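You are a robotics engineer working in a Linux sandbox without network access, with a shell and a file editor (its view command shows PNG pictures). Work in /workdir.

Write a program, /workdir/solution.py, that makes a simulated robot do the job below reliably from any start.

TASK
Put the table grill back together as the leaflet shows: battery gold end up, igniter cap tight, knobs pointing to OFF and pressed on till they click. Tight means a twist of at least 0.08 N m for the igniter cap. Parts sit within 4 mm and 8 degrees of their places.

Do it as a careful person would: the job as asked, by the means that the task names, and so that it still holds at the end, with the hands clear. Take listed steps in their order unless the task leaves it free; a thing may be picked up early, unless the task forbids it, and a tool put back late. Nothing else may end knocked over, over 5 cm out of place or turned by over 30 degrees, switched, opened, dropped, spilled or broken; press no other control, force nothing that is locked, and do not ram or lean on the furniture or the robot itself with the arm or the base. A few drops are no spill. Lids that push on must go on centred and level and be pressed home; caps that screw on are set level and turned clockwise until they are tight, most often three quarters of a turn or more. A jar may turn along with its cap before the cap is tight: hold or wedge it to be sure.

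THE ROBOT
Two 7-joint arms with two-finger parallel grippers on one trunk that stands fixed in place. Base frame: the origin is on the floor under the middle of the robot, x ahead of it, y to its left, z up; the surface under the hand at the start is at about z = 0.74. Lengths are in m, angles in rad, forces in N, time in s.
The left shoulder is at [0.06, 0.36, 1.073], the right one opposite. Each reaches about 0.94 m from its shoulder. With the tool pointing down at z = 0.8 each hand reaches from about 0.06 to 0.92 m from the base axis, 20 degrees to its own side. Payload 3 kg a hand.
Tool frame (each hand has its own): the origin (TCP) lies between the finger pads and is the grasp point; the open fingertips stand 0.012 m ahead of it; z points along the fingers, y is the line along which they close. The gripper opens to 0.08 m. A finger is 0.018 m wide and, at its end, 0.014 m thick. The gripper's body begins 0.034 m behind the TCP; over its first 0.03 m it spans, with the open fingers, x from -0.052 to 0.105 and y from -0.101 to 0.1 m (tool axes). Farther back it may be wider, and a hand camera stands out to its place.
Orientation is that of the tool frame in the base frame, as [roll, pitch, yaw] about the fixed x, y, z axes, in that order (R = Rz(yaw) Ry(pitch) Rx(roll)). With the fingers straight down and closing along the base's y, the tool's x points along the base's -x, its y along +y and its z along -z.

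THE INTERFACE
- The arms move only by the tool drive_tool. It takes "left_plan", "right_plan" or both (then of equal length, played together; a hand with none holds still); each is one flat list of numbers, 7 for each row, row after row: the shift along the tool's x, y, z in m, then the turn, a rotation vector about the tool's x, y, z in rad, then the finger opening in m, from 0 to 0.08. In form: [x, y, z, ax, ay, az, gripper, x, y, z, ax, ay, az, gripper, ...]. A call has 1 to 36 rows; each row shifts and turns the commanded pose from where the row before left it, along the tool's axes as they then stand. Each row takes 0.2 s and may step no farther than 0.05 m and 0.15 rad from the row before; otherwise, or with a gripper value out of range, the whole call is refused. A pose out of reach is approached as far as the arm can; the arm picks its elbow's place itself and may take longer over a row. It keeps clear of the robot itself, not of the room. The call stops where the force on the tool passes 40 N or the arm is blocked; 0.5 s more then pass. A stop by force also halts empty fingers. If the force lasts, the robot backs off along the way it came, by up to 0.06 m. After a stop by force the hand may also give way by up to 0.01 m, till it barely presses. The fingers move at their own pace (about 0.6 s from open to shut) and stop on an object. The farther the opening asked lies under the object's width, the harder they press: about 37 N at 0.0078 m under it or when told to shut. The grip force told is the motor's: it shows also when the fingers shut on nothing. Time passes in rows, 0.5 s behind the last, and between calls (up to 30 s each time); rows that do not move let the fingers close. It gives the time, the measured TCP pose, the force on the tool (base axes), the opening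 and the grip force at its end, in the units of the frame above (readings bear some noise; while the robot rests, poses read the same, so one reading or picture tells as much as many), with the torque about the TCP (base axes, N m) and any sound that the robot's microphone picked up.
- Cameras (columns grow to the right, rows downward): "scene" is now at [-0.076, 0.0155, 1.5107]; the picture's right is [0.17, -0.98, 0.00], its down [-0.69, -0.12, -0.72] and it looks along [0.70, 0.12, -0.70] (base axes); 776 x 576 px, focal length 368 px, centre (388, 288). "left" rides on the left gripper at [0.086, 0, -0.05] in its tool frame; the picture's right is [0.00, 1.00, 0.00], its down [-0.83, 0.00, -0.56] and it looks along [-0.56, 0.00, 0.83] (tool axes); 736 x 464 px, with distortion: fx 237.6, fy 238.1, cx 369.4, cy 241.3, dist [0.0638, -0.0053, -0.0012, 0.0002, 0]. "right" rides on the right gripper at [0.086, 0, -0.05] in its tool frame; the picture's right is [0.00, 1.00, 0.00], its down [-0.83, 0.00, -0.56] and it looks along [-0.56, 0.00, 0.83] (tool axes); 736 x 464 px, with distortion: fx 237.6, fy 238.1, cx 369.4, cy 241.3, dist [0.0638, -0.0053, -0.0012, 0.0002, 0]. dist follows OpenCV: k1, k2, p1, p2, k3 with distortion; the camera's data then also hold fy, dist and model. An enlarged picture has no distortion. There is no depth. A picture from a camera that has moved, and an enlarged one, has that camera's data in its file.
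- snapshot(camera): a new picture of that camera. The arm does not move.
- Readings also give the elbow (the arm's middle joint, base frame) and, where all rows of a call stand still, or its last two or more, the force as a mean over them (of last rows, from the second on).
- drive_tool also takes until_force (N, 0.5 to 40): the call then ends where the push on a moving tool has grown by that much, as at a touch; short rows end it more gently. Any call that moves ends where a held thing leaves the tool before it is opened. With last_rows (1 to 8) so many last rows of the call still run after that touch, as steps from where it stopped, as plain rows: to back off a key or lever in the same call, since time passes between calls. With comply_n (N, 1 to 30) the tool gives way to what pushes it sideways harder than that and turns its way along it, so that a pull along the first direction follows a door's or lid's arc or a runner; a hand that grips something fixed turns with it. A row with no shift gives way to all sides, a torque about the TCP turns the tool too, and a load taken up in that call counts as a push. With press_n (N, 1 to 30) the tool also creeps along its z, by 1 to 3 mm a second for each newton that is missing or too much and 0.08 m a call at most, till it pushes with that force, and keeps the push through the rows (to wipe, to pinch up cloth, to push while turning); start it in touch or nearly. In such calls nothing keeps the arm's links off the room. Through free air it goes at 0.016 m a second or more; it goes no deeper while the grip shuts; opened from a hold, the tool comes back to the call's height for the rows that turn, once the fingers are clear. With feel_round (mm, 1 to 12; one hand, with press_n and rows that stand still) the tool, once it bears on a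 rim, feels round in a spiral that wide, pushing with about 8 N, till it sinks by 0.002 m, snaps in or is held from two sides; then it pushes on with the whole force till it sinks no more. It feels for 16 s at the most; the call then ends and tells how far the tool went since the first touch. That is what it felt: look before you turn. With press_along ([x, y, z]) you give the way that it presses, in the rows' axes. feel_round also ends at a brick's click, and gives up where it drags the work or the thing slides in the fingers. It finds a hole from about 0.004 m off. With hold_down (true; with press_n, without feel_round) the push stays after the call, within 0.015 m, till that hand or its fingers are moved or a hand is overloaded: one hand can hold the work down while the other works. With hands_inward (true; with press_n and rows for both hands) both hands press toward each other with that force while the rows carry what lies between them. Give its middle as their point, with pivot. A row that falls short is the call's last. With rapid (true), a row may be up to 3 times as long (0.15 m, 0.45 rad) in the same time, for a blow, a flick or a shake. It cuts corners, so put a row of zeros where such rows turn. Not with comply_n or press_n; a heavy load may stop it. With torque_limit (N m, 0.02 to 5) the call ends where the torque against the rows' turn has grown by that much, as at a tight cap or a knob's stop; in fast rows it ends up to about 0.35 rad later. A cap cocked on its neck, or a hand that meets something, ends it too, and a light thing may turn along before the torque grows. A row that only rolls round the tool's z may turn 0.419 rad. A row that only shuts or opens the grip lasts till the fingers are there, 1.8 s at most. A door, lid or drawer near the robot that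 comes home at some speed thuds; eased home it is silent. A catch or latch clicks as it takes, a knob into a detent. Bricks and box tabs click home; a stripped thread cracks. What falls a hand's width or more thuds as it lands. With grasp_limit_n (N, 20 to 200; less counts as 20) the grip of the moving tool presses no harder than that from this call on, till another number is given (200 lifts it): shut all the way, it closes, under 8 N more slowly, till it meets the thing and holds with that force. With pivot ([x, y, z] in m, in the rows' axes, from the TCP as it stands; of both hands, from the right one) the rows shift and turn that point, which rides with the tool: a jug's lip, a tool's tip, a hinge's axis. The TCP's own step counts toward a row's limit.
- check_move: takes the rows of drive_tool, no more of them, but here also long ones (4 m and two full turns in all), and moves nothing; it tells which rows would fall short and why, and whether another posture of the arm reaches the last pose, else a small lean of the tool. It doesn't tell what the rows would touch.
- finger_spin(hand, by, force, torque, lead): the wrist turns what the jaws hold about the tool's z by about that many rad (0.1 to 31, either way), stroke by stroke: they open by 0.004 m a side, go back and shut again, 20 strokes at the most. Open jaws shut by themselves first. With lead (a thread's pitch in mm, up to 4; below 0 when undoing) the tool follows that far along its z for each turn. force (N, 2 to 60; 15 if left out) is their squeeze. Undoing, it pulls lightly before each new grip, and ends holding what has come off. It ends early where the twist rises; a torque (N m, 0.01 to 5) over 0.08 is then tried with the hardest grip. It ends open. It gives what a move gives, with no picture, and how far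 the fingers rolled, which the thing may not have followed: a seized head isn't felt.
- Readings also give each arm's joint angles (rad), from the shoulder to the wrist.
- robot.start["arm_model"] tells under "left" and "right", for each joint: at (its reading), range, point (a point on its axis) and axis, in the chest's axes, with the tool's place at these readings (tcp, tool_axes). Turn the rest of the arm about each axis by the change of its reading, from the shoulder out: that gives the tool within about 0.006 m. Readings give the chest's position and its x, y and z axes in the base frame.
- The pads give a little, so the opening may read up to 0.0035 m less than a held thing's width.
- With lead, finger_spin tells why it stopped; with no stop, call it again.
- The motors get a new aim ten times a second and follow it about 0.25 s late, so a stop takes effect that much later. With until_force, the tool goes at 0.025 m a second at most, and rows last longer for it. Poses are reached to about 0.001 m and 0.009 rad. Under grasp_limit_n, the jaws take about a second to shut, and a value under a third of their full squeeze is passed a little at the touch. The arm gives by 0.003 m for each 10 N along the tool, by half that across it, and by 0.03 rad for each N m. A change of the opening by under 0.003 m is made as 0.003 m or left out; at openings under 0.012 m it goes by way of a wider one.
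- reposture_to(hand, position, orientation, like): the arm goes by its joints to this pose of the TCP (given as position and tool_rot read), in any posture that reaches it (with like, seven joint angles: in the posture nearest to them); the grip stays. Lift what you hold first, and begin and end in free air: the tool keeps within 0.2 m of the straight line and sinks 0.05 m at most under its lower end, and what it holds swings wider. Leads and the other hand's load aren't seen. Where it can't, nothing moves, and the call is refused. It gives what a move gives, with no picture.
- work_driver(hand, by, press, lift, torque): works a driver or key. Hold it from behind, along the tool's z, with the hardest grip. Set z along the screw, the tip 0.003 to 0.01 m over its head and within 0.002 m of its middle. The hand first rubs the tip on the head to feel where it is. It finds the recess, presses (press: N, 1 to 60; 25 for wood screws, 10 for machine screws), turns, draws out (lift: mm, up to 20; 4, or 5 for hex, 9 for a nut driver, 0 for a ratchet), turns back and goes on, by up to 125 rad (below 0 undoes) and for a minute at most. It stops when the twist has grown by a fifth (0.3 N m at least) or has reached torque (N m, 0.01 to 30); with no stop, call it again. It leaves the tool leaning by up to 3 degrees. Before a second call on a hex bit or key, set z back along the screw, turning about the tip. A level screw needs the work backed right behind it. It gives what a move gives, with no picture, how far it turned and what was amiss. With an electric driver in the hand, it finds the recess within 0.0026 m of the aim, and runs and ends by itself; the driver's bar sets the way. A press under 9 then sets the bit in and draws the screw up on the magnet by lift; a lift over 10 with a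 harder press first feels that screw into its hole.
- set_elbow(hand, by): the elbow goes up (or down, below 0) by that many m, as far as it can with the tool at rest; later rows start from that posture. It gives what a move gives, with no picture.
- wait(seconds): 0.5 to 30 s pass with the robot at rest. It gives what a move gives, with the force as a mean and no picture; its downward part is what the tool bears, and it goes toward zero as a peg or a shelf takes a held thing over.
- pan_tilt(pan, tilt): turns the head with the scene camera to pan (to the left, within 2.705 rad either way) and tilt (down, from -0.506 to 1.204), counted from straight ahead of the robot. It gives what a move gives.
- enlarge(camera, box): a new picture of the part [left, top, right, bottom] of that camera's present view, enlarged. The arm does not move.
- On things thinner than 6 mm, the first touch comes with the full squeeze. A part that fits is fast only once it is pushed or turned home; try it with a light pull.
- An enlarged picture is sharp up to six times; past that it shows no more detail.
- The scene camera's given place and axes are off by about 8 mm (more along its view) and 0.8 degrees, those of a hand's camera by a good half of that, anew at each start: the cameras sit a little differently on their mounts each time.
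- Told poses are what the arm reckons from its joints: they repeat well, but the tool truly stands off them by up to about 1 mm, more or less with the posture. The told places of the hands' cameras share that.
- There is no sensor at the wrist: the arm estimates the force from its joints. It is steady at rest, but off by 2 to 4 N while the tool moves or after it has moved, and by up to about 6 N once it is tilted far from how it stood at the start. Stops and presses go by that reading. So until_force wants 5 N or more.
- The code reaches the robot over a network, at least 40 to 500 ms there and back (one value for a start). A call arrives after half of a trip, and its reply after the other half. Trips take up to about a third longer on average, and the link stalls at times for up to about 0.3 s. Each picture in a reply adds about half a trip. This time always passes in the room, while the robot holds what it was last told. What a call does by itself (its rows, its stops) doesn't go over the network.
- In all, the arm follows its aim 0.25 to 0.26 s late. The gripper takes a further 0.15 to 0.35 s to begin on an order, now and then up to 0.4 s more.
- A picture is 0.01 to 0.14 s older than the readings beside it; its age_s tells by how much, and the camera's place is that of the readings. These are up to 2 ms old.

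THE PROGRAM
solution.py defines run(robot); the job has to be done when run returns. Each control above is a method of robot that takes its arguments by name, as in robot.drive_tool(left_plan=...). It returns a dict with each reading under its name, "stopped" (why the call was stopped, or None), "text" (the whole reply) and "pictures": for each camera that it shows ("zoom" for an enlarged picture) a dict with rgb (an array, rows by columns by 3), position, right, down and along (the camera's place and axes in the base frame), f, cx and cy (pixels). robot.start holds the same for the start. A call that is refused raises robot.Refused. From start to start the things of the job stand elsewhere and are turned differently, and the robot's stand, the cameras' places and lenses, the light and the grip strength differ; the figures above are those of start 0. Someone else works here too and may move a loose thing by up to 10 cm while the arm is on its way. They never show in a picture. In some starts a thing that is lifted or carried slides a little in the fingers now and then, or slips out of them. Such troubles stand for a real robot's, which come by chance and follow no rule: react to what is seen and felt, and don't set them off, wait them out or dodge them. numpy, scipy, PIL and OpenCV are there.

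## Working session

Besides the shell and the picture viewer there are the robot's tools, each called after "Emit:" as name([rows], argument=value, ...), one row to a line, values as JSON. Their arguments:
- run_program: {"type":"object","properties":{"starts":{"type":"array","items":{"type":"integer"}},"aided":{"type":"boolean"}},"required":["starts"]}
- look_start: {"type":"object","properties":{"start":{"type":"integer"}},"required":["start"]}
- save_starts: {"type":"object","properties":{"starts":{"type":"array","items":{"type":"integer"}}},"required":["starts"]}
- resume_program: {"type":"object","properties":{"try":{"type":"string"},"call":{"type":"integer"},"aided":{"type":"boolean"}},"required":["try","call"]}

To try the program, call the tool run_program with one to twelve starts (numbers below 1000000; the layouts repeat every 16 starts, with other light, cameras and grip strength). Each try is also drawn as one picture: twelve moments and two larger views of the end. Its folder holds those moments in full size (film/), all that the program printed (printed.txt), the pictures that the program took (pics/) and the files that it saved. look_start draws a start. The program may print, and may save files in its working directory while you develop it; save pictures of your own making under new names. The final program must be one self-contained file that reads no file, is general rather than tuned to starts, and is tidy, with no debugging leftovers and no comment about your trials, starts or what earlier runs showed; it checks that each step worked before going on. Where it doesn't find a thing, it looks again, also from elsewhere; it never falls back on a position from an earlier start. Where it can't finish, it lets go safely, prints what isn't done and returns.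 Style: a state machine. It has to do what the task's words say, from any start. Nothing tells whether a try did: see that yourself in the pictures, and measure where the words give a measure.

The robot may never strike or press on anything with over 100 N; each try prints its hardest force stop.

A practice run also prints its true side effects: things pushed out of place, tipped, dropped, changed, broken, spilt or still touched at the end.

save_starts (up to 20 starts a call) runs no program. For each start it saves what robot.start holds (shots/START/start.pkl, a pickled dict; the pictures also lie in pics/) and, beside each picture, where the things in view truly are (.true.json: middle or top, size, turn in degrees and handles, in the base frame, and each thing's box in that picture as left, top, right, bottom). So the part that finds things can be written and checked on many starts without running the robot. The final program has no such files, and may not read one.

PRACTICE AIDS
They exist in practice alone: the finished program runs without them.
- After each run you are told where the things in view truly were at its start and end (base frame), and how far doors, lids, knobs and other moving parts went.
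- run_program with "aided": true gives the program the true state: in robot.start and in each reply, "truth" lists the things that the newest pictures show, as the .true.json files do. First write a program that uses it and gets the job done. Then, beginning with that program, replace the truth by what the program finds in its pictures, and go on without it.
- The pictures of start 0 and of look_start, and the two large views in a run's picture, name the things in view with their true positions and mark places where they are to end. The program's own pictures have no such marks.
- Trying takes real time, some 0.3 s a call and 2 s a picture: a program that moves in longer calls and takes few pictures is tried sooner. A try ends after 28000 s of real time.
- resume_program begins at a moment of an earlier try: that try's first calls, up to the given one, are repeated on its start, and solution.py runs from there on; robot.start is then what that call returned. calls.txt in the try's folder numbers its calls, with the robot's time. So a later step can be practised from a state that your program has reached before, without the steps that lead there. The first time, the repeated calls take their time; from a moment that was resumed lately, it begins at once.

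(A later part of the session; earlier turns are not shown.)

Emit:
run_program(starts=[0,1,2,3,5,6,8,9,10,11,12,13], aided=true)

```text
start 0: the program ran to its end; ended at 995 s after 496 calls; force stops 0; side effects: none; picture: runs/013_start0/film.png
truly, at the start (base frame, m): table grill middle [0.749, 0.182, 0.788], turned -85.0 degrees; grease cup middle [0.914, -0.157, 0.751], turned -71.0 degrees; burner tube middle [0.612, 0.481, 0.75], turned -87.0 degrees; briquette tray middle [0.814, 0.496, 0.746], turned -74.0 degrees; cooking grate middle [0.627, 0.375, 0.757], turned -95.0 degrees; ceramic briquette middle [0.601, -0.051, 0.752], turned -91.0 degrees; ceramic briquette middle [0.576, 0.077, 0.752], turned -79.0 degrees; ceramic briquette middle [0.738, 0.001, 0.752], turned -84.0 degrees; ceramic briquette middle [0.812, -0.026, 0.752], turned -52.0 degrees; burner tube middle [0.627, 0.536, 0.75], turned -86.0 degrees; briquette tray middle [0.73, 0.621, 0.746], turned -64.0 degrees; cooking grate middle [0.857, 0.379, 0.757], turned -85.0 degrees; ceramic briquette middle [0.671, -0.016, 0.752], turned -91.0 degrees; ceramic briquette middle [0.682, -0.113, 0.752], turned -83.0 degrees; ceramic briquette middle [0.751, -0.09, 0.752], turned -76.0 degrees; ceramic briquette middle [0.809, -0.123, 0.752], turned -91.0 degrees
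truly, at the end (base frame, m): table grill middle [0.748, 0.182, 0.788], turned -85.0 degrees; grease cup middle [0.786, 0.185, 0.779], turned 95.0 degrees; burner tube middle [0.781, 0.241, 0.781], turned -85.0 degrees; briquette tray middle [0.79, 0.128, 0.801], turned -85.0 degrees; cooking grate middle [0.792, 0.128, 0.845], turned -85.0 degrees; ceramic briquette middle [0.846, 0.132, 0.811], turned -85.0 degrees; ceramic briquette middle [0.837, 0.246, 0.811], turned -85.0 degrees; ceramic briquette middle [0.799, 0.243, 0.811], turned -85.0 degrees; ceramic briquette middle [0.771, 0.126, 0.811], turned -85.0 degrees; burner tube middle [0.791, 0.128, 0.781], turned -85.0 degrees; briquette tray middle [0.78, 0.241, 0.801], turned -85.0 degrees; cooking grate middle [0.782, 0.242, 0.845], turned 95.0 degrees; ceramic briquette middle [0.761, 0.24, 0.811], turned -85.0 degrees; ceramic briquette middle [0.808, 0.13, 0.811], turned -85.0 degrees; ceramic briquette middle [0.722, 0.237, 0.811], turned 95.0 degrees; ceramic briquette middle [0.732, 0.123, 0.811], turned -85.0 degrees
The grill is put together.

start 1: the program ran to its end; ended at 1139 s after 555 calls; force stops 0; side effects: none; picture: runs/013_start1/film.png
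truly, at the start (base frame, m): table grill middle [0.738, 0.197, 0.788], turned -93.0 degrees; grease cup middle [0.814, -0.166, 0.751], turned -83.0 degrees; burner tube middle [0.598, 0.492, 0.75], turned -87.0 degrees; briquette tray middle [0.828, 0.533, 0.746], turned -78.0 degrees; cooking grate middle [0.61, 0.404, 0.757], turned -81.0 degrees; ceramic briquette middle [0.592, -0.024, 0.752], turned -98.0 degrees; ceramic briquette middle [0.683, -0.018, 0.752], turned -96.0 degrees; ceramic briquette middle [0.749, 0.003, 0.752], turned -81.0 degrees; ceramic briquette middle [0.807, 0.028, 0.752], turned -59.0 degrees; burner tube middle [0.684, 0.605, 0.75], turned -100.0 degrees; briquette tray middle [0.861, 0.638, 0.746], turned -80.0 degrees; cooking grate middle [0.824, 0.416, 0.757], turned -82.0 degrees; ceramic briquette middle [0.599, -0.094, 0.752], turned -65.0 degrees; ceramic briquette middle [0.655, -0.092, 0.752], turned -82.0 degrees; ceramic briquette middle [0.716, -0.08, 0.752], turned -108.0 degrees; ceramic briquette middle [0.85, -0.081, 0.752], turned -66.0 degrees
truly, at the end (base frame, m): table grill middle [0.738, 0.197, 0.788], turned -93.0 degrees; grease cup middle [0.776, 0.196, 0.779], turned -93.0 degrees; burner tube middle [0.778, 0.252, 0.781], turned -93.0 degrees; briquette tray middle [0.777, 0.252, 0.801], turned -93.0 degrees; cooking grate middle [0.773, 0.137, 0.845], turned -93.0 degrees; ceramic briquette middle [0.834, 0.249, 0.811], turned -93.0 degrees; ceramic briquette middle [0.752, 0.14, 0.811], turned -93.0 degrees; ceramic briquette middle [0.757, 0.253, 0.811], turned -93.0 degrees; ceramic briquette middle [0.795, 0.251, 0.811], turned -93.0 degrees; burner tube middle [0.772, 0.139, 0.781],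 turned -93.0 degrees; briquette tray middle [0.772, 0.139, 0.801], turned -93.0 degrees; cooking grate middle [0.779, 0.251, 0.848], turned 87.0 degrees; ceramic briquette middle [0.714, 0.142, 0.811], turned 87.0 degrees; ceramic briquette middle [0.718, 0.256, 0.811], turned -92.0 degrees; ceramic briquette middle [0.829, 0.136, 0.811], turned -93.0 degrees; ceramic briquette middle [0.79, 0.137, 0.811], turned 87.0 degrees
grasp: the knob is not between the fingers
The grill is put together.

start 2: the program ran to its end; ended at 1232 s after 546 calls; force stops 0; side effects: none; picture: runs/013_start2/film.png
truly, at the start (base frame, m): table grill middle [0.766, 0.048, 0.788], turned -109.0 degrees; grease cup middle [0.854, -0.342, 0.751], turned -87.0 degrees; burner tube middle [0.738, 0.383, 0.75], turned -101.0 degrees; briquette tray middle [0.922, 0.371, 0.746], turned -93.0 degrees; cooking grate middle [0.707, 0.293, 0.757], turned -95.0 degrees; ceramic briquette middle [0.598, -0.117, 0.752], turned -95.0 degrees; ceramic briquette middle [0.699, -0.134, 0.752], turned -101.0 degrees; ceramic briquette middle [0.778, -0.151, 0.752], turned -91.0 degrees; ceramic briquette middle [0.829, -0.161, 0.752], turned -98.0 degrees; burner tube middle [0.739, 0.444, 0.75], turned -92.0 degrees; briquette tray middle [0.814, 0.537, 0.746], turned -66.0 degrees; cooking grate middle [0.93, 0.252, 0.757], turned -92.0 degrees; ceramic briquette middle [0.624, -0.192, 0.752], turned -76.0 degrees; ceramic briquette middle [0.692, -0.223, 0.752], turned -98.0 degrees; ceramic briquette middle [0.762, -0.207, 0.752], turned -94.0 degrees; ceramic briquette middle [0.862, -0.242, 0.752], turned -60.0 degrees
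truly, at the end (base frame, m): table grill middle [0.766, 0.048, 0.788], turned -109.0 degrees; grease cup middle [0.802, 0.035, 0.779], turned -109.0 degrees; burner tube middle [0.821, 0.09, 0.781], turned -109.0 degrees; briquette tray middle [0.783, -0.017, 0.801], turned -109.0 degrees; cooking grate middle [0.821, 0.09, 0.845], turned 71.0 degrees; ceramic briquette middle [0.875, 0.071, 0.811], turned -109.0 degrees; ceramic briquette middle [0.764, -0.011, 0.811], turned -109.0 degrees; ceramic briquette middle [0.802, 0.097, 0.811], turned 72.0 degrees; ceramic briquette middle [0.764, 0.109, 0.811], turned -108.0 degrees; burner tube middle [0.784, -0.017, 0.781], turned -109.0 degrees; briquette tray middle [0.82, 0.091, 0.801], turned -109.0 degrees; cooking grate middle [0.785, -0.018, 0.845], turned -108.0 degrees; ceramic briquette middle [0.839, -0.036, 0.811], turned 71.0 degrees; ceramic briquette middle [0.801, -0.023, 0.811], turned -109.0 degrees; ceramic briquette middle [0.73, 0.001, 0.811], turned 72.0 degrees; ceramic briquette middle [0.838, 0.085, 0.811], turned 72.0 degrees
choose: there is no way to move a tray
The grill is put together.

start 3: the program ran to its end; ended at 262 s after 141 calls; force stops 0; side effects: none; picture: runs/013_start3/film.png
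truly, at the start (base frame, m): table grill middle [0.743, 0.15, 0.788], turned -82.0 degrees; grease cup middle [0.897, -0.217, 0.751], turned -91.0 degrees; burner tube middle [0.645, 0.463, 0.75], turned -87.0 degrees; briquette tray middle [0.822, 0.481, 0.746], turned -86.0 degrees; cooking grate middle [0.635, 0.37, 0.757], turned -92.0 degrees; ceramic briquette middle [0.593, -0.034, 0.752], turned -98.0 degrees; ceramic briquette middle [0.693, -0.04, 0.752], turned -82.0 degrees; ceramic briquette middle [0.752, -0.032, 0.752], turned -60.0 degrees; ceramic briquette middle [0.825, -0.022, 0.752], turned -100.0 degrees; burner tube middle [0.619, 0.518, 0.75], turned -89.0 degrees; briquette tray middle [0.715, 0.609, 0.746], turned -60.0 degrees; cooking grate middle [0.869, 0.372, 0.757], turned -88.0 degrees; ceramic briquette middle [0.623, -0.141, 0.752], turned -98.0 degrees; ceramic briquette middle [0.685, -0.142, 0.752], turned -95.0 degrees; ceramic briquette middle [0.748, -0.1, 0.752], turned -92.0 degrees; ceramic briquette middle [0.829, -0.104, 0.752], turned -96.0 degrees
truly, at the end (base frame, m): table grill middle [0.743, 0.15, 0.788], turned -82.0 degrees; grease cup middle [0.577, 0.62, 0.751], turned -105.0 degrees; burner tube middle [0.645, 0.463, 0.75], turned -87.0 degrees; briquette tray middle [0.822, 0.481, 0.746], turned -86.0 degrees; cooking grate middle [0.635, 0.37, 0.757], turned -92.0 degrees; ceramic briquette middle [0.593, -0.034, 0.752], turned -98.0 degrees; ceramic briquette middle [0.693, -0.04, 0.752], turned -82.0 degrees; ceramic briquette middle [0.752, -0.032, 0.752], turned -60.0 degrees; ceramic briquette middle [0.825, -0.022, 0.752], turned -100.0 degrees; burner tube middle [0.619, 0.518, 0.75],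 turned -89.0 degrees; briquette tray middle [0.715, 0.609, 0.746], turned -60.0 degrees; cooking grate middle [0.869, 0.372, 0.757], turned -88.0 degrees; ceramic briquette middle [0.623, -0.141, 0.752], turned -98.0 degrees; ceramic briquette middle [0.685, -0.142, 0.752], turned -95.0 degrees; ceramic briquette middle [0.748, -0.1, 0.752], turned -92.0 degrees; ceramic briquette middle [0.829, -0.104, 0.752], turned -96.0 degrees
calibrate_hand: the right camera does not show the grill
calibrate_hand: the right camera does not show the grill
grasp: the grease cup has not come along
aim: the grill is no longer where it was
aim: the grill is no longer where it was
Not fitted: grease cup, burner, burner, tray, tray, briquette, briquette, briquette, briquette, briquette, briquette, briquette, briquette, grate, grate, battery, igniter cap, knob, knob.

start 5: the program ran to its end; ended at 1220 s after 524 calls; force stops 1, the hardest at 40 N; side effects: none; picture: runs/013_start5/film.png
truly, at the start (base frame, m): table grill middle [0.713, 0.092, 0.788], turned -92.0 degrees; grease cup middle [0.837, -0.268, 0.751], turned -84.0 degrees; burner tube middle [0.684, 0.41, 0.75], turned -79.0 degrees; briquette tray middle [0.913, 0.429, 0.746], turned -97.0 degrees; cooking grate middle [0.667, 0.305, 0.757], turned -98.0 degrees; ceramic briquette middle [0.633, -0.063, 0.752], turned -93.0 degrees; ceramic briquette middle [0.696, -0.068, 0.752], turned -83.0 degrees; ceramic briquette middle [0.751, -0.098, 0.752], turned -97.0 degrees; ceramic briquette middle [0.827, -0.073, 0.752], turned -63.0 degrees; burner tube middle [0.739, 0.483, 0.75], turned -100.0 degrees; briquette tray middle [0.793, 0.564, 0.746], turned -106.0 degrees; cooking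 grate middle [0.887, 0.315, 0.757], turned -97.0 degrees; ceramic briquette middle [0.613, -0.172, 0.752], turned -71.0 degrees; ceramic briquette middle [0.686, -0.149, 0.752], turned -104.0 degrees; ceramic briquette middle [0.745, -0.166, 0.752], turned -91.0 degrees; ceramic briquette middle [0.827, -0.173, 0.752], turned -103.0 degrees
truly, at the end (base frame, m): table grill middle [0.713, 0.092, 0.788], turned -92.0 degrees; grease cup middle [0.752, 0.091, 0.779], turned -92.0 degrees; burner tube middle [0.748, 0.034, 0.781], turned -92.0 degrees; briquette tray middle [0.748, 0.035, 0.801], turned -92.0 degrees; cooking grate middle [0.749, 0.034, 0.845], turned -92.0 degrees; ceramic briquette middle [0.694, 0.149, 0.811], turned -92.0 degrees; ceramic briquette middle [0.728, 0.035, 0.811], turned -92.0 degrees; ceramic briquette middle [0.732, 0.149, 0.811], turned -92.0 degrees; ceramic briquette middle [0.771, 0.147, 0.811], turned 88.0 degrees; burner tube middle [0.753, 0.148, 0.781], turned -92.0 degrees; briquette tray middle [0.753, 0.148, 0.801], turned -92.0 degrees; cooking grate middle [0.754, 0.147, 0.845], turned 88.0 degrees; ceramic briquette middle [0.81, 0.146, 0.811], turned 88.0 degrees; ceramic briquette middle [0.805, 0.033, 0.811], turned -94.0 degrees; ceramic briquette middle [0.691, 0.037, 0.811], turned 88.0 degrees; ceramic briquette middle [0.767, 0.033, 0.811], turned -92.0 degrees
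The grill is put together.

start 6: the program ran to its end; ended at 832 s after 397 calls; force stops 1, the hardest at 40 N; side effects: none; picture: runs/013_start6/film.png
truly, at the start (base frame, m): table grill middle [0.787, -0.01, 0.788], turned -90.0 degrees; grease cup middle [0.867, -0.298, 0.751], turned -77.0 degrees; burner tube middle [0.709, 0.356, 0.75], turned -94.0 degrees; briquette tray middle [0.907, 0.348, 0.746], turned -90.0 degrees; cooking grate middle [0.701, 0.213, 0.757], turned -96.0 degrees; ceramic briquette middle [0.659, -0.174, 0.752], turned -95.0 degrees; ceramic briquette middle [0.618, -0.088, 0.752], turned -85.0 degrees; ceramic briquette middle [0.779, -0.174, 0.752], turned -80.0 degrees; ceramic briquette middle [0.897, -0.191, 0.752], turned -56.0 degrees; burner tube middle [0.719, 0.408, 0.75], turned -89.0 degrees; briquette tray middle [0.803, 0.475, 0.746], turned -104.0 degrees; cooking grate middle [0.911, 0.233, 0.757], turned -92.0 degrees; ceramic briquette middle [0.609, -0.258, 0.752], turned -84.0 degrees; ceramic briquette middle [0.676, -0.238, 0.752], turned -98.0 degrees; ceramic briquette middle [0.835, -0.196, 0.752], turned -90.0 degrees; ceramic briquette middle [0.761, -0.254, 0.752], turned -102.0 degrees
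truly, at the end (base frame, m): table grill middle [0.787, -0.01, 0.788], turned -90.0 degrees; grease cup middle [0.825, -0.01, 0.779], turned -90.0 degrees; burner tube middle [0.824, -0.067, 0.781], turned -90.0 degrees; briquette tray middle [0.824, 0.047, 0.801], turned -90.0 degrees; cooking grate middle [0.701, 0.213, 0.757], turned -96.0 degrees; ceramic briquette middle [0.805, 0.046, 0.811], turned -89.0 degrees; ceramic briquette middle [0.883, 0.046, 0.811], turned -91.0 degrees; ceramic briquette middle [0.766, 0.047, 0.811], turned -90.0 degrees; ceramic briquette middle [0.892, -0.198, 0.752], turned -55.0 degrees; burner tube middle [0.824, 0.047, 0.781], turned -90.0 degrees; briquette tray middle [0.824, -0.066, 0.801], turned -90.0 degrees; cooking grate middle [0.911, 0.233, 0.757], turned -92.0 degrees; ceramic briquette middle [0.883, -0.067, 0.811], turned 91.0 degrees; ceramic briquette middle [0.844, -0.066, 0.811], turned 91.0 degrees; ceramic briquette middle [0.803, -0.067, 0.811], turned 90.0 degrees; ceramic briquette middle [0.842, 0.046, 0.811], turned -90.0 degrees
grasp: the burner is not between the fingers
slide: the briquette has not followed the fingertips
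slide: the briquette has not followed the fingertips
slide: the briquette has not followed the fingertips
slide: the briquette has not followed the fingertips
Not fitted: briquette, grate, grate, battery, igniter cap, knob, knob.

start 8: the program ran to its end; ended at 1189 s after 559 calls; force stops 0; side effects: none; picture: runs/013_start8/film.png
truly, at the start (base frame, m): table grill middle [0.726, 0.081, 0.788], turned -88.0 degrees; grease cup middle [0.834, -0.205, 0.751], turned -95.0 degrees; burner tube middle [0.638, 0.439, 0.75], turned -92.0 degrees; briquette tray middle [0.855, 0.452, 0.746], turned -97.0 degrees; cooking grate middle [0.636, 0.332, 0.757], turned -89.0 degrees; ceramic briquette middle [0.602, -0.096, 0.752], turned -95.0 degrees; ceramic briquette middle [0.683, -0.085, 0.752], turned -76.0 degrees; ceramic briquette middle [0.768, -0.073, 0.752], turned -93.0 degrees; ceramic briquette middle [0.853, -0.075, 0.752], turned -105.0 degrees; burner tube middle [0.671, 0.511, 0.75], turned -99.0 degrees; briquette tray middle [0.862, 0.568, 0.746], turned -104.0 degrees; cooking grate middle [0.85, 0.331, 0.757], turned -99.0 degrees; ceramic briquette middle [0.596, -0.158, 0.752], turned -101.0 degrees; ceramic briquette middle [0.655, -0.165, 0.752], turned -72.0 degrees; ceramic briquette middle [0.758, -0.141, 0.752], turned -78.0 degrees; ceramic briquette middle [0.835, -0.141, 0.752], turned -79.0 degrees
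truly, at the end (base frame, m): table grill middle [0.726, 0.081, 0.788], turned -88.0 degrees; grease cup middle [0.763, 0.083, 0.779], turned -88.0 degrees; burner tube middle [0.761, 0.139, 0.781], turned -88.0 degrees; briquette tray middle [0.766, 0.025, 0.801], turned -88.0 degrees; cooking grate middle [0.766, 0.026, 0.845], turned -88.0 degrees; ceramic briquette middle [0.747, 0.024, 0.811], turned -87.0 degrees; ceramic briquette middle [0.701, 0.136, 0.811], turned -88.0 degrees; ceramic briquette middle [0.74, 0.137, 0.811], turned 92.0 degrees; ceramic briquette middle [0.778, 0.139, 0.811], turned 93.0 degrees; burner tube middle [0.765, 0.026, 0.781], turned -88.0 degrees; briquette tray middle [0.76, 0.138, 0.801], turned -88.0 degrees; cooking grate middle [0.762, 0.139, 0.845], turned 92.0 degrees; ceramic briquette middle [0.817, 0.14, 0.811], turned -88.0 degrees; ceramic briquette middle [0.823, 0.028, 0.811], turned -88.0 degrees; ceramic briquette middle [0.708, 0.023, 0.811], turned 92.0 degrees; ceramic briquette middle [0.786, 0.026, 0.811], turned -87.0 degrees
slide: the briquette has not followed the fingertips
slide: the briquette has not followed the fingertips
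The grill is put together.

start 9: the program ran to its end; ended at 813 s after 405 calls; force stops 0; side effects: none; picture: runs/013_start9/film.png
truly, at the start (base frame, m): table grill middle [0.705, 0.201, 0.788], turned -87.0 degrees; grease cup middle [0.849, -0.147, 0.751], turned -93.0 degrees; burner tube middle [0.612, 0.508, 0.75], turned -79.0 degrees; briquette tray middle [0.794, 0.528, 0.746], turned -84.0 degrees; cooking grate middle [0.637, 0.413, 0.757], turned -83.0 degrees; ceramic briquette middle [0.622, 0.026, 0.752], turned -101.0 degrees; ceramic briquette middle [0.682, 0.011, 0.752], turned -75.0 degrees; ceramic briquette middle [0.763, 0.008, 0.752], turned -107.0 degrees; ceramic briquette middle [0.854, 0.026, 0.752], turned -111.0 degrees; burner tube middle [0.616, 0.559, 0.75], turned -85.0 degrees; briquette tray middle [0.706, 0.65, 0.746], turned -106.0 degrees; cooking grate middle [0.828, 0.42, 0.757], turned -82.0 degrees; ceramic briquette middle [0.621, -0.043, 0.752], turned -93.0 degrees; ceramic briquette middle [0.707, -0.08, 0.752], turned -79.0 degrees; ceramic briquette middle [0.763, -0.056, 0.752], turned -78.0 degrees; ceramic briquette middle [0.862, -0.053, 0.752], turned -94.0 degrees
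truly, at the end (base frame, m): table grill middle [0.705, 0.201, 0.788], turned -87.0 degrees; grease cup middle [0.743, 0.204, 0.779], turned -87.0 degrees; burner tube middle [0.74, 0.26, 0.781], turned -87.0 degrees; briquette tray middle [0.747, 0.148, 0.801], turned 93.0 degrees; cooking grate middle [0.637, 0.413, 0.757], turned -83.0 degrees; ceramic briquette middle [0.72, 0.26, 0.811], turned -85.0 degrees; ceramic briquette middle [0.766, 0.149, 0.811], turned -86.0 degrees; ceramic briquette middle [0.796, 0.264, 0.811], turned -86.0 degrees; ceramic briquette middle [0.855, 0.02, 0.752], turned -111.0 degrees; burner tube middle [0.747, 0.148, 0.781], turned -87.0 degrees; briquette tray middle [0.74, 0.26, 0.801], turned -86.0 degrees; cooking grate middle [0.828, 0.42, 0.757], turned -82.0 degrees; ceramic briquette middle [0.688, 0.145, 0.811], turned 93.0 degrees; ceramic briquette middle [0.804, 0.151, 0.811], turned -87.0 degrees; ceramic briquette middle [0.682, 0.257, 0.811], turned 91.0 degrees; ceramic briquette middle [0.728, 0.147, 0.811], turned -88.0 degrees
grasp: the briquette has not come along
slide: the briquette has not followed the fingertips
slide: the briquette has not followed the fingertips
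slide: the briquette has not followed the fingertips
slide: the briquette has not followed the fingertips
Not fitted: briquette, grate, grate, battery, igniter cap, knob, knob.

start 10: the program ran to its end; ended at 622 s after 322 calls; force stops 0; side effects: none; picture: runs/013_start10/film.png
truly, at the start (base frame, m): table grill middle [0.74, 0.19, 0.788], turned -89.0 degrees; grease cup middle [0.821, -0.154, 0.751], turned -98.0 degrees; burner tube middle [0.58, 0.506, 0.75], turned -89.0 degrees; briquette tray middle [0.791, 0.554, 0.746], turned -86.0 degrees; cooking grate middle [0.625, 0.388, 0.757], turned -83.0 degrees; ceramic briquette middle [0.587, 0.011, 0.752], turned -107.0 degrees; ceramic briquette middle [0.662, -0.007, 0.752], turned -55.0 degrees; ceramic briquette middle [0.753, 0.01, 0.752], turned -103.0 degrees; ceramic briquette middle [0.866, 0.025, 0.752], turned -77.0 degrees; burner tube middle [0.577, 0.578, 0.75], turned -76.0 degrees; briquette tray middle [0.668, 0.689, 0.746], turned -104.0 degrees; cooking grate middle [0.838, 0.435, 0.757], turned -71.0 degrees; ceramic briquette middle [0.603, -0.073, 0.752], turned -95.0 degrees; ceramic briquette middle [0.66, -0.079, 0.752], turned -90.0 degrees; ceramic briquette middle [0.751, -0.077, 0.752], turned -76.0 degrees; ceramic briquette middle [0.817, -0.066, 0.752], turned -75.0 degrees
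truly, at the end (base frame, m): table grill middle [0.74, 0.19, 0.788], turned -89.0 degrees; grease cup middle [0.778, 0.19, 0.779], turned -88.0 degrees; burner tube middle [0.779, 0.134, 0.781], turned -89.0 degrees; briquette tray middle [0.777, 0.247, 0.801], turned 91.0 degrees; cooking grate middle [0.625, 0.388, 0.757], turned -83.0 degrees; ceramic briquette middle [0.718, 0.246, 0.811], turned 91.0 degrees; ceramic briquette middle [0.72, 0.134, 0.811], turned 92.0 degrees; ceramic briquette middle [0.757, 0.246, 0.811], turned -88.0 degrees; ceramic briquette middle [0.866, 0.025, 0.752], turned -77.0 degrees; burner tube middle [0.776, 0.248, 0.781], turned -89.0 degrees; briquette tray middle [0.778, 0.135, 0.801], turned -88.0 degrees; cooking grate middle [0.838, 0.435, 0.757], turned -71.0 degrees; ceramic briquette middle [0.835, 0.136, 0.811], turned -89.0 degrees; ceramic briquette middle [0.797, 0.136, 0.811], turned -88.0 degrees; ceramic briquette middle [0.835, 0.249, 0.811], turned -88.0 degrees; ceramic briquette middle [0.759, 0.134, 0.811], turned -89.0 degrees
choose: there is no way to move a briquette
choose: there is no way to move a briquette
choose: there is no way to move a briquette
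choose: there is no way to move a briquette
choose: there is no way to move a briquette
Not fitted: briquette, grate, grate, battery, igniter cap, knob, knob.

start 11: the program ran to its end; ended at 243 s after 137 calls; force stops 0; side effects: none; picture: runs/013_start11/film.png
truly, at the start (base frame, m): table grill middle [0.75, 0.093, 0.788], turned -89.0 degrees; grease cup middle [0.772, -0.293, 0.751], turned -81.0 degrees; burner tube middle [0.688, 0.396, 0.75], turned -93.0 degrees; briquette tray middle [0.867, 0.413, 0.746], turned -91.0 degrees; cooking grate middle [0.672, 0.304, 0.757], turned -87.0 degrees; ceramic briquette middle [0.624, -0.072, 0.752], turned -80.0 degrees; ceramic briquette middle [0.681, -0.087, 0.752], turned -84.0 degrees; ceramic briquette middle [0.749, -0.083, 0.752], turned -104.0 degrees; ceramic briquette middle [0.844, -0.137, 0.752], turned -79.0 degrees; burner tube middle [0.68, 0.458, 0.75], turned -102.0 degrees; briquette tray middle [0.91, 0.515, 0.746], turned -117.0 degrees; cooking grate middle [0.894, 0.297, 0.757], turned -87.0 degrees; ceramic briquette middle [0.589, -0.138, 0.752], turned -56.0 degrees; ceramic briquette middle [0.657, -0.155, 0.752], turned -88.0 degrees; ceramic briquette middle [0.745, -0.154, 0.752], turned -121.0 degrees; ceramic briquette middle [0.835, -0.201, 0.752], turned -104.0 degrees
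truly, at the end (base frame, m): table grill middle [0.75, 0.093, 0.788], turned -89.0 degrees; grease cup middle [0.789, 0.093, 0.779], turned -90.0 degrees; burner tube middle [0.787, 0.151, 0.781], turned -89.0 degrees; briquette tray middle [0.867, 0.413, 0.746], turned -91.0 degrees; cooking grate middle [0.672, 0.304, 0.757], turned -87.0 degrees; ceramic briquette middle [0.624, -0.072, 0.752], turned -80.0 degrees; ceramic briquette middle [0.681, -0.087, 0.752], turned -84.0 degrees; ceramic briquette middle [0.749, -0.083, 0.752], turned -104.0 degrees; ceramic briquette middle [0.844, -0.137, 0.752], turned -79.0 degrees; burner tube middle [0.79, 0.036, 0.781], turned -89.0 degrees; briquette tray middle [0.91, 0.515, 0.746], turned -117.0 degrees; cooking grate middle [0.894, 0.297, 0.757], turned -87.0 degrees; ceramic briquette middle [0.589, -0.138, 0.752], turned -56.0 degrees; ceramic briquette middle [0.657, -0.155, 0.752], turned -88.0 degrees; ceramic briquette middle [0.745, -0.154, 0.752], turned -121.0 degrees; ceramic briquette middle [0.835, -0.201, 0.752], turned -104.0 degrees
check: the burner is not where it was let go
choose: no burner is in sight
choose: no burner is in sight
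choose: no burner is in sight
choose: no burner is in sight
Not fitted: burner, tray, tray, briquette, briquette, briquette, briquette, briquette, briquette, briquette, briquette, grate, grate, battery, igniter cap, knob, knob.

start 12: the program ran to its end; ended at 714 s after 392 calls; force stops 0; side effects: none; picture: runs/013_start12/film.png
truly, at the start (base frame, m): table grill middle [0.759, 0.132, 0.788], turned -102.0 degrees; grease cup middle [0.886, -0.22, 0.751], turned -87.0 degrees; burner tube middle [0.673, 0.441, 0.75], turned -88.0 degrees; briquette tray middle [0.848, 0.481, 0.746], turned -92.0 degrees; cooking grate middle [0.636, 0.343, 0.757], turned -88.0 degrees; ceramic briquette middle [0.632, -0.069, 0.752], turned -96.0 degrees; ceramic briquette middle [0.691, -0.055, 0.752], turned -82.0 degrees; ceramic briquette middle [0.761, -0.054, 0.752], turned -73.0 degrees; ceramic briquette middle [0.825, -0.059, 0.752], turned -71.0 degrees; burner tube middle [0.633, 0.484, 0.75], turned -82.0 degrees; briquette tray middle [0.767, 0.612, 0.746], turned -79.0 degrees; cooking grate middle [0.823, 0.359, 0.757], turned -80.0 degrees; ceramic briquette middle [0.622, -0.138, 0.752], turned -86.0 degrees; ceramic briquette middle [0.702, -0.133, 0.752], turned -51.0 degrees; ceramic briquette middle [0.76, -0.113, 0.752], turned -88.0 degrees; ceramic briquette middle [0.904, -0.085, 0.752], turned -115.0 degrees
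truly, at the end (base frame, m): table grill middle [0.759, 0.132, 0.788], turned -102.0 degrees; grease cup middle [0.791, 0.125, 0.782], turned -102.0 degrees; burner tube middle [0.807, 0.179, 0.781], turned -102.0 degrees; briquette tray middle [0.807, 0.181, 0.801], turned -102.0 degrees; cooking grate middle [0.636, 0.343, 0.757], turned -88.0 degrees; ceramic briquette middle [0.863, 0.169, 0.811], turned -102.0 degrees; ceramic briquette middle [0.728, 0.08, 0.811], turned -102.0 degrees; ceramic briquette middle [0.766, 0.072, 0.811], turned -102.0 degrees; ceramic briquette middle [0.749, 0.192, 0.811], turned 79.0 degrees; burner tube middle [0.785, 0.068, 0.781], turned -102.0 degrees; briquette tray middle [0.785, 0.068, 0.801], turned -102.0 degrees; cooking grate middle [0.823, 0.359, 0.757], turned -80.0 degrees; ceramic briquette middle [0.842, 0.057, 0.811], turned -101.0 degrees; ceramic briquette middle [0.804, 0.064, 0.811], turned 79.0 degrees; ceramic briquette middle [0.825, 0.177, 0.811], turned -102.0 degrees; ceramic briquette middle [0.904, -0.085, 0.752], turned -115.0 degrees
approach: the tray is no longer where it was
grasp: the briquette has not come along
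choose: there is no way to move a briquette
choose: there is no way to move a briquette
choose: there is no way to move a briquette
Not fitted: briquette, grate, grate, battery, igniter cap, knob, knob.

start 13: the program ran to its end; ended at 243 s after 119 calls; force stops 0; side effects: none; picture: runs/013_start13/film.png
truly, at the start (base frame, m): table grill middle [0.784, 0.116, 0.788], turned -72.0 degrees; grease cup middle [0.937, -0.235, 0.751], turned -107.0 degrees; burner tube middle [0.658, 0.438, 0.75], turned -77.0 degrees; briquette tray middle [0.849, 0.468, 0.746], turned -86.0 degrees; cooking grate middle [0.668, 0.328, 0.757], turned -85.0 degrees; ceramic briquette middle [0.638, -0.074, 0.752], turned -80.0 degrees; ceramic briquette middle [0.709, -0.09, 0.752], turned -91.0 degrees; ceramic briquette middle [0.795, -0.077, 0.752], turned -82.0 degrees; ceramic briquette middle [0.894, -0.076, 0.752], turned -58.0 degrees; burner tube middle [0.674, 0.493, 0.75], turned -86.0 degrees; briquette tray middle [0.837, 0.584, 0.746], turned -108.0 degrees; cooking grate middle [0.851, 0.35, 0.757], turned -95.0 degrees; ceramic briquette middle [0.633, -0.158, 0.752], turned -85.0 degrees; ceramic briquette middle [0.729, -0.149, 0.752], turned -87.0 degrees; ceramic briquette middle [0.802, -0.146, 0.752], turned -78.0 degrees; ceramic briquette middle [0.886, -0.163, 0.752], turned -70.0 degrees
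truly, at the end (base frame, m): table grill middle [0.784, 0.116, 0.788], turned -72.0 degrees; grease cup middle [0.82, 0.128, 0.779], turned -72.0 degrees; burner tube middle [0.658, 0.438, 0.75], turned -77.0 degrees; briquette tray middle [0.849, 0.468, 0.746], turned -86.0 degrees; cooking grate middle [0.668, 0.328, 0.757], turned -85.0 degrees; ceramic briquette middle [0.638, -0.074, 0.752], turned -80.0 degrees; ceramic briquette middle [0.709, -0.09, 0.752], turned -91.0 degrees; ceramic briquette middle [0.795, -0.077, 0.752], turned -82.0 degrees; ceramic briquette middle [0.894, -0.076, 0.752], turned -58.0 degrees; burner tube middle [0.836, 0.074, 0.781], turned -72.0 degrees; briquette tray middle [0.837, 0.584, 0.746], turned -108.0 degrees; cooking grate middle [0.851, 0.35, 0.757], turned -95.0 degrees; ceramic briquette middle [0.633, -0.158, 0.752], turned -85.0 degrees; ceramic briquette middle [0.729, -0.149, 0.752], turned -87.0 degrees; ceramic briquette middle [0.802, -0.146, 0.752], turned -78.0 degrees; ceramic briquette middle [0.886, -0.163, 0.752], turned -70.0 degrees
choose: there is no way to move a grease cup
The burner lies 3.4 mm and 0.5 degrees off its seat.
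choose: there is no way to move a burner
choose: there is no way to move a burner
choose: there is no way to move a burner
choose: there is no way to move a burner
Not fitted: burner, burner, tray, tray, briquette, briquette, briquette, briquette, briquette, briquette, briquette, briquette, grate, grate, battery, igniter cap, knob, knob.
```

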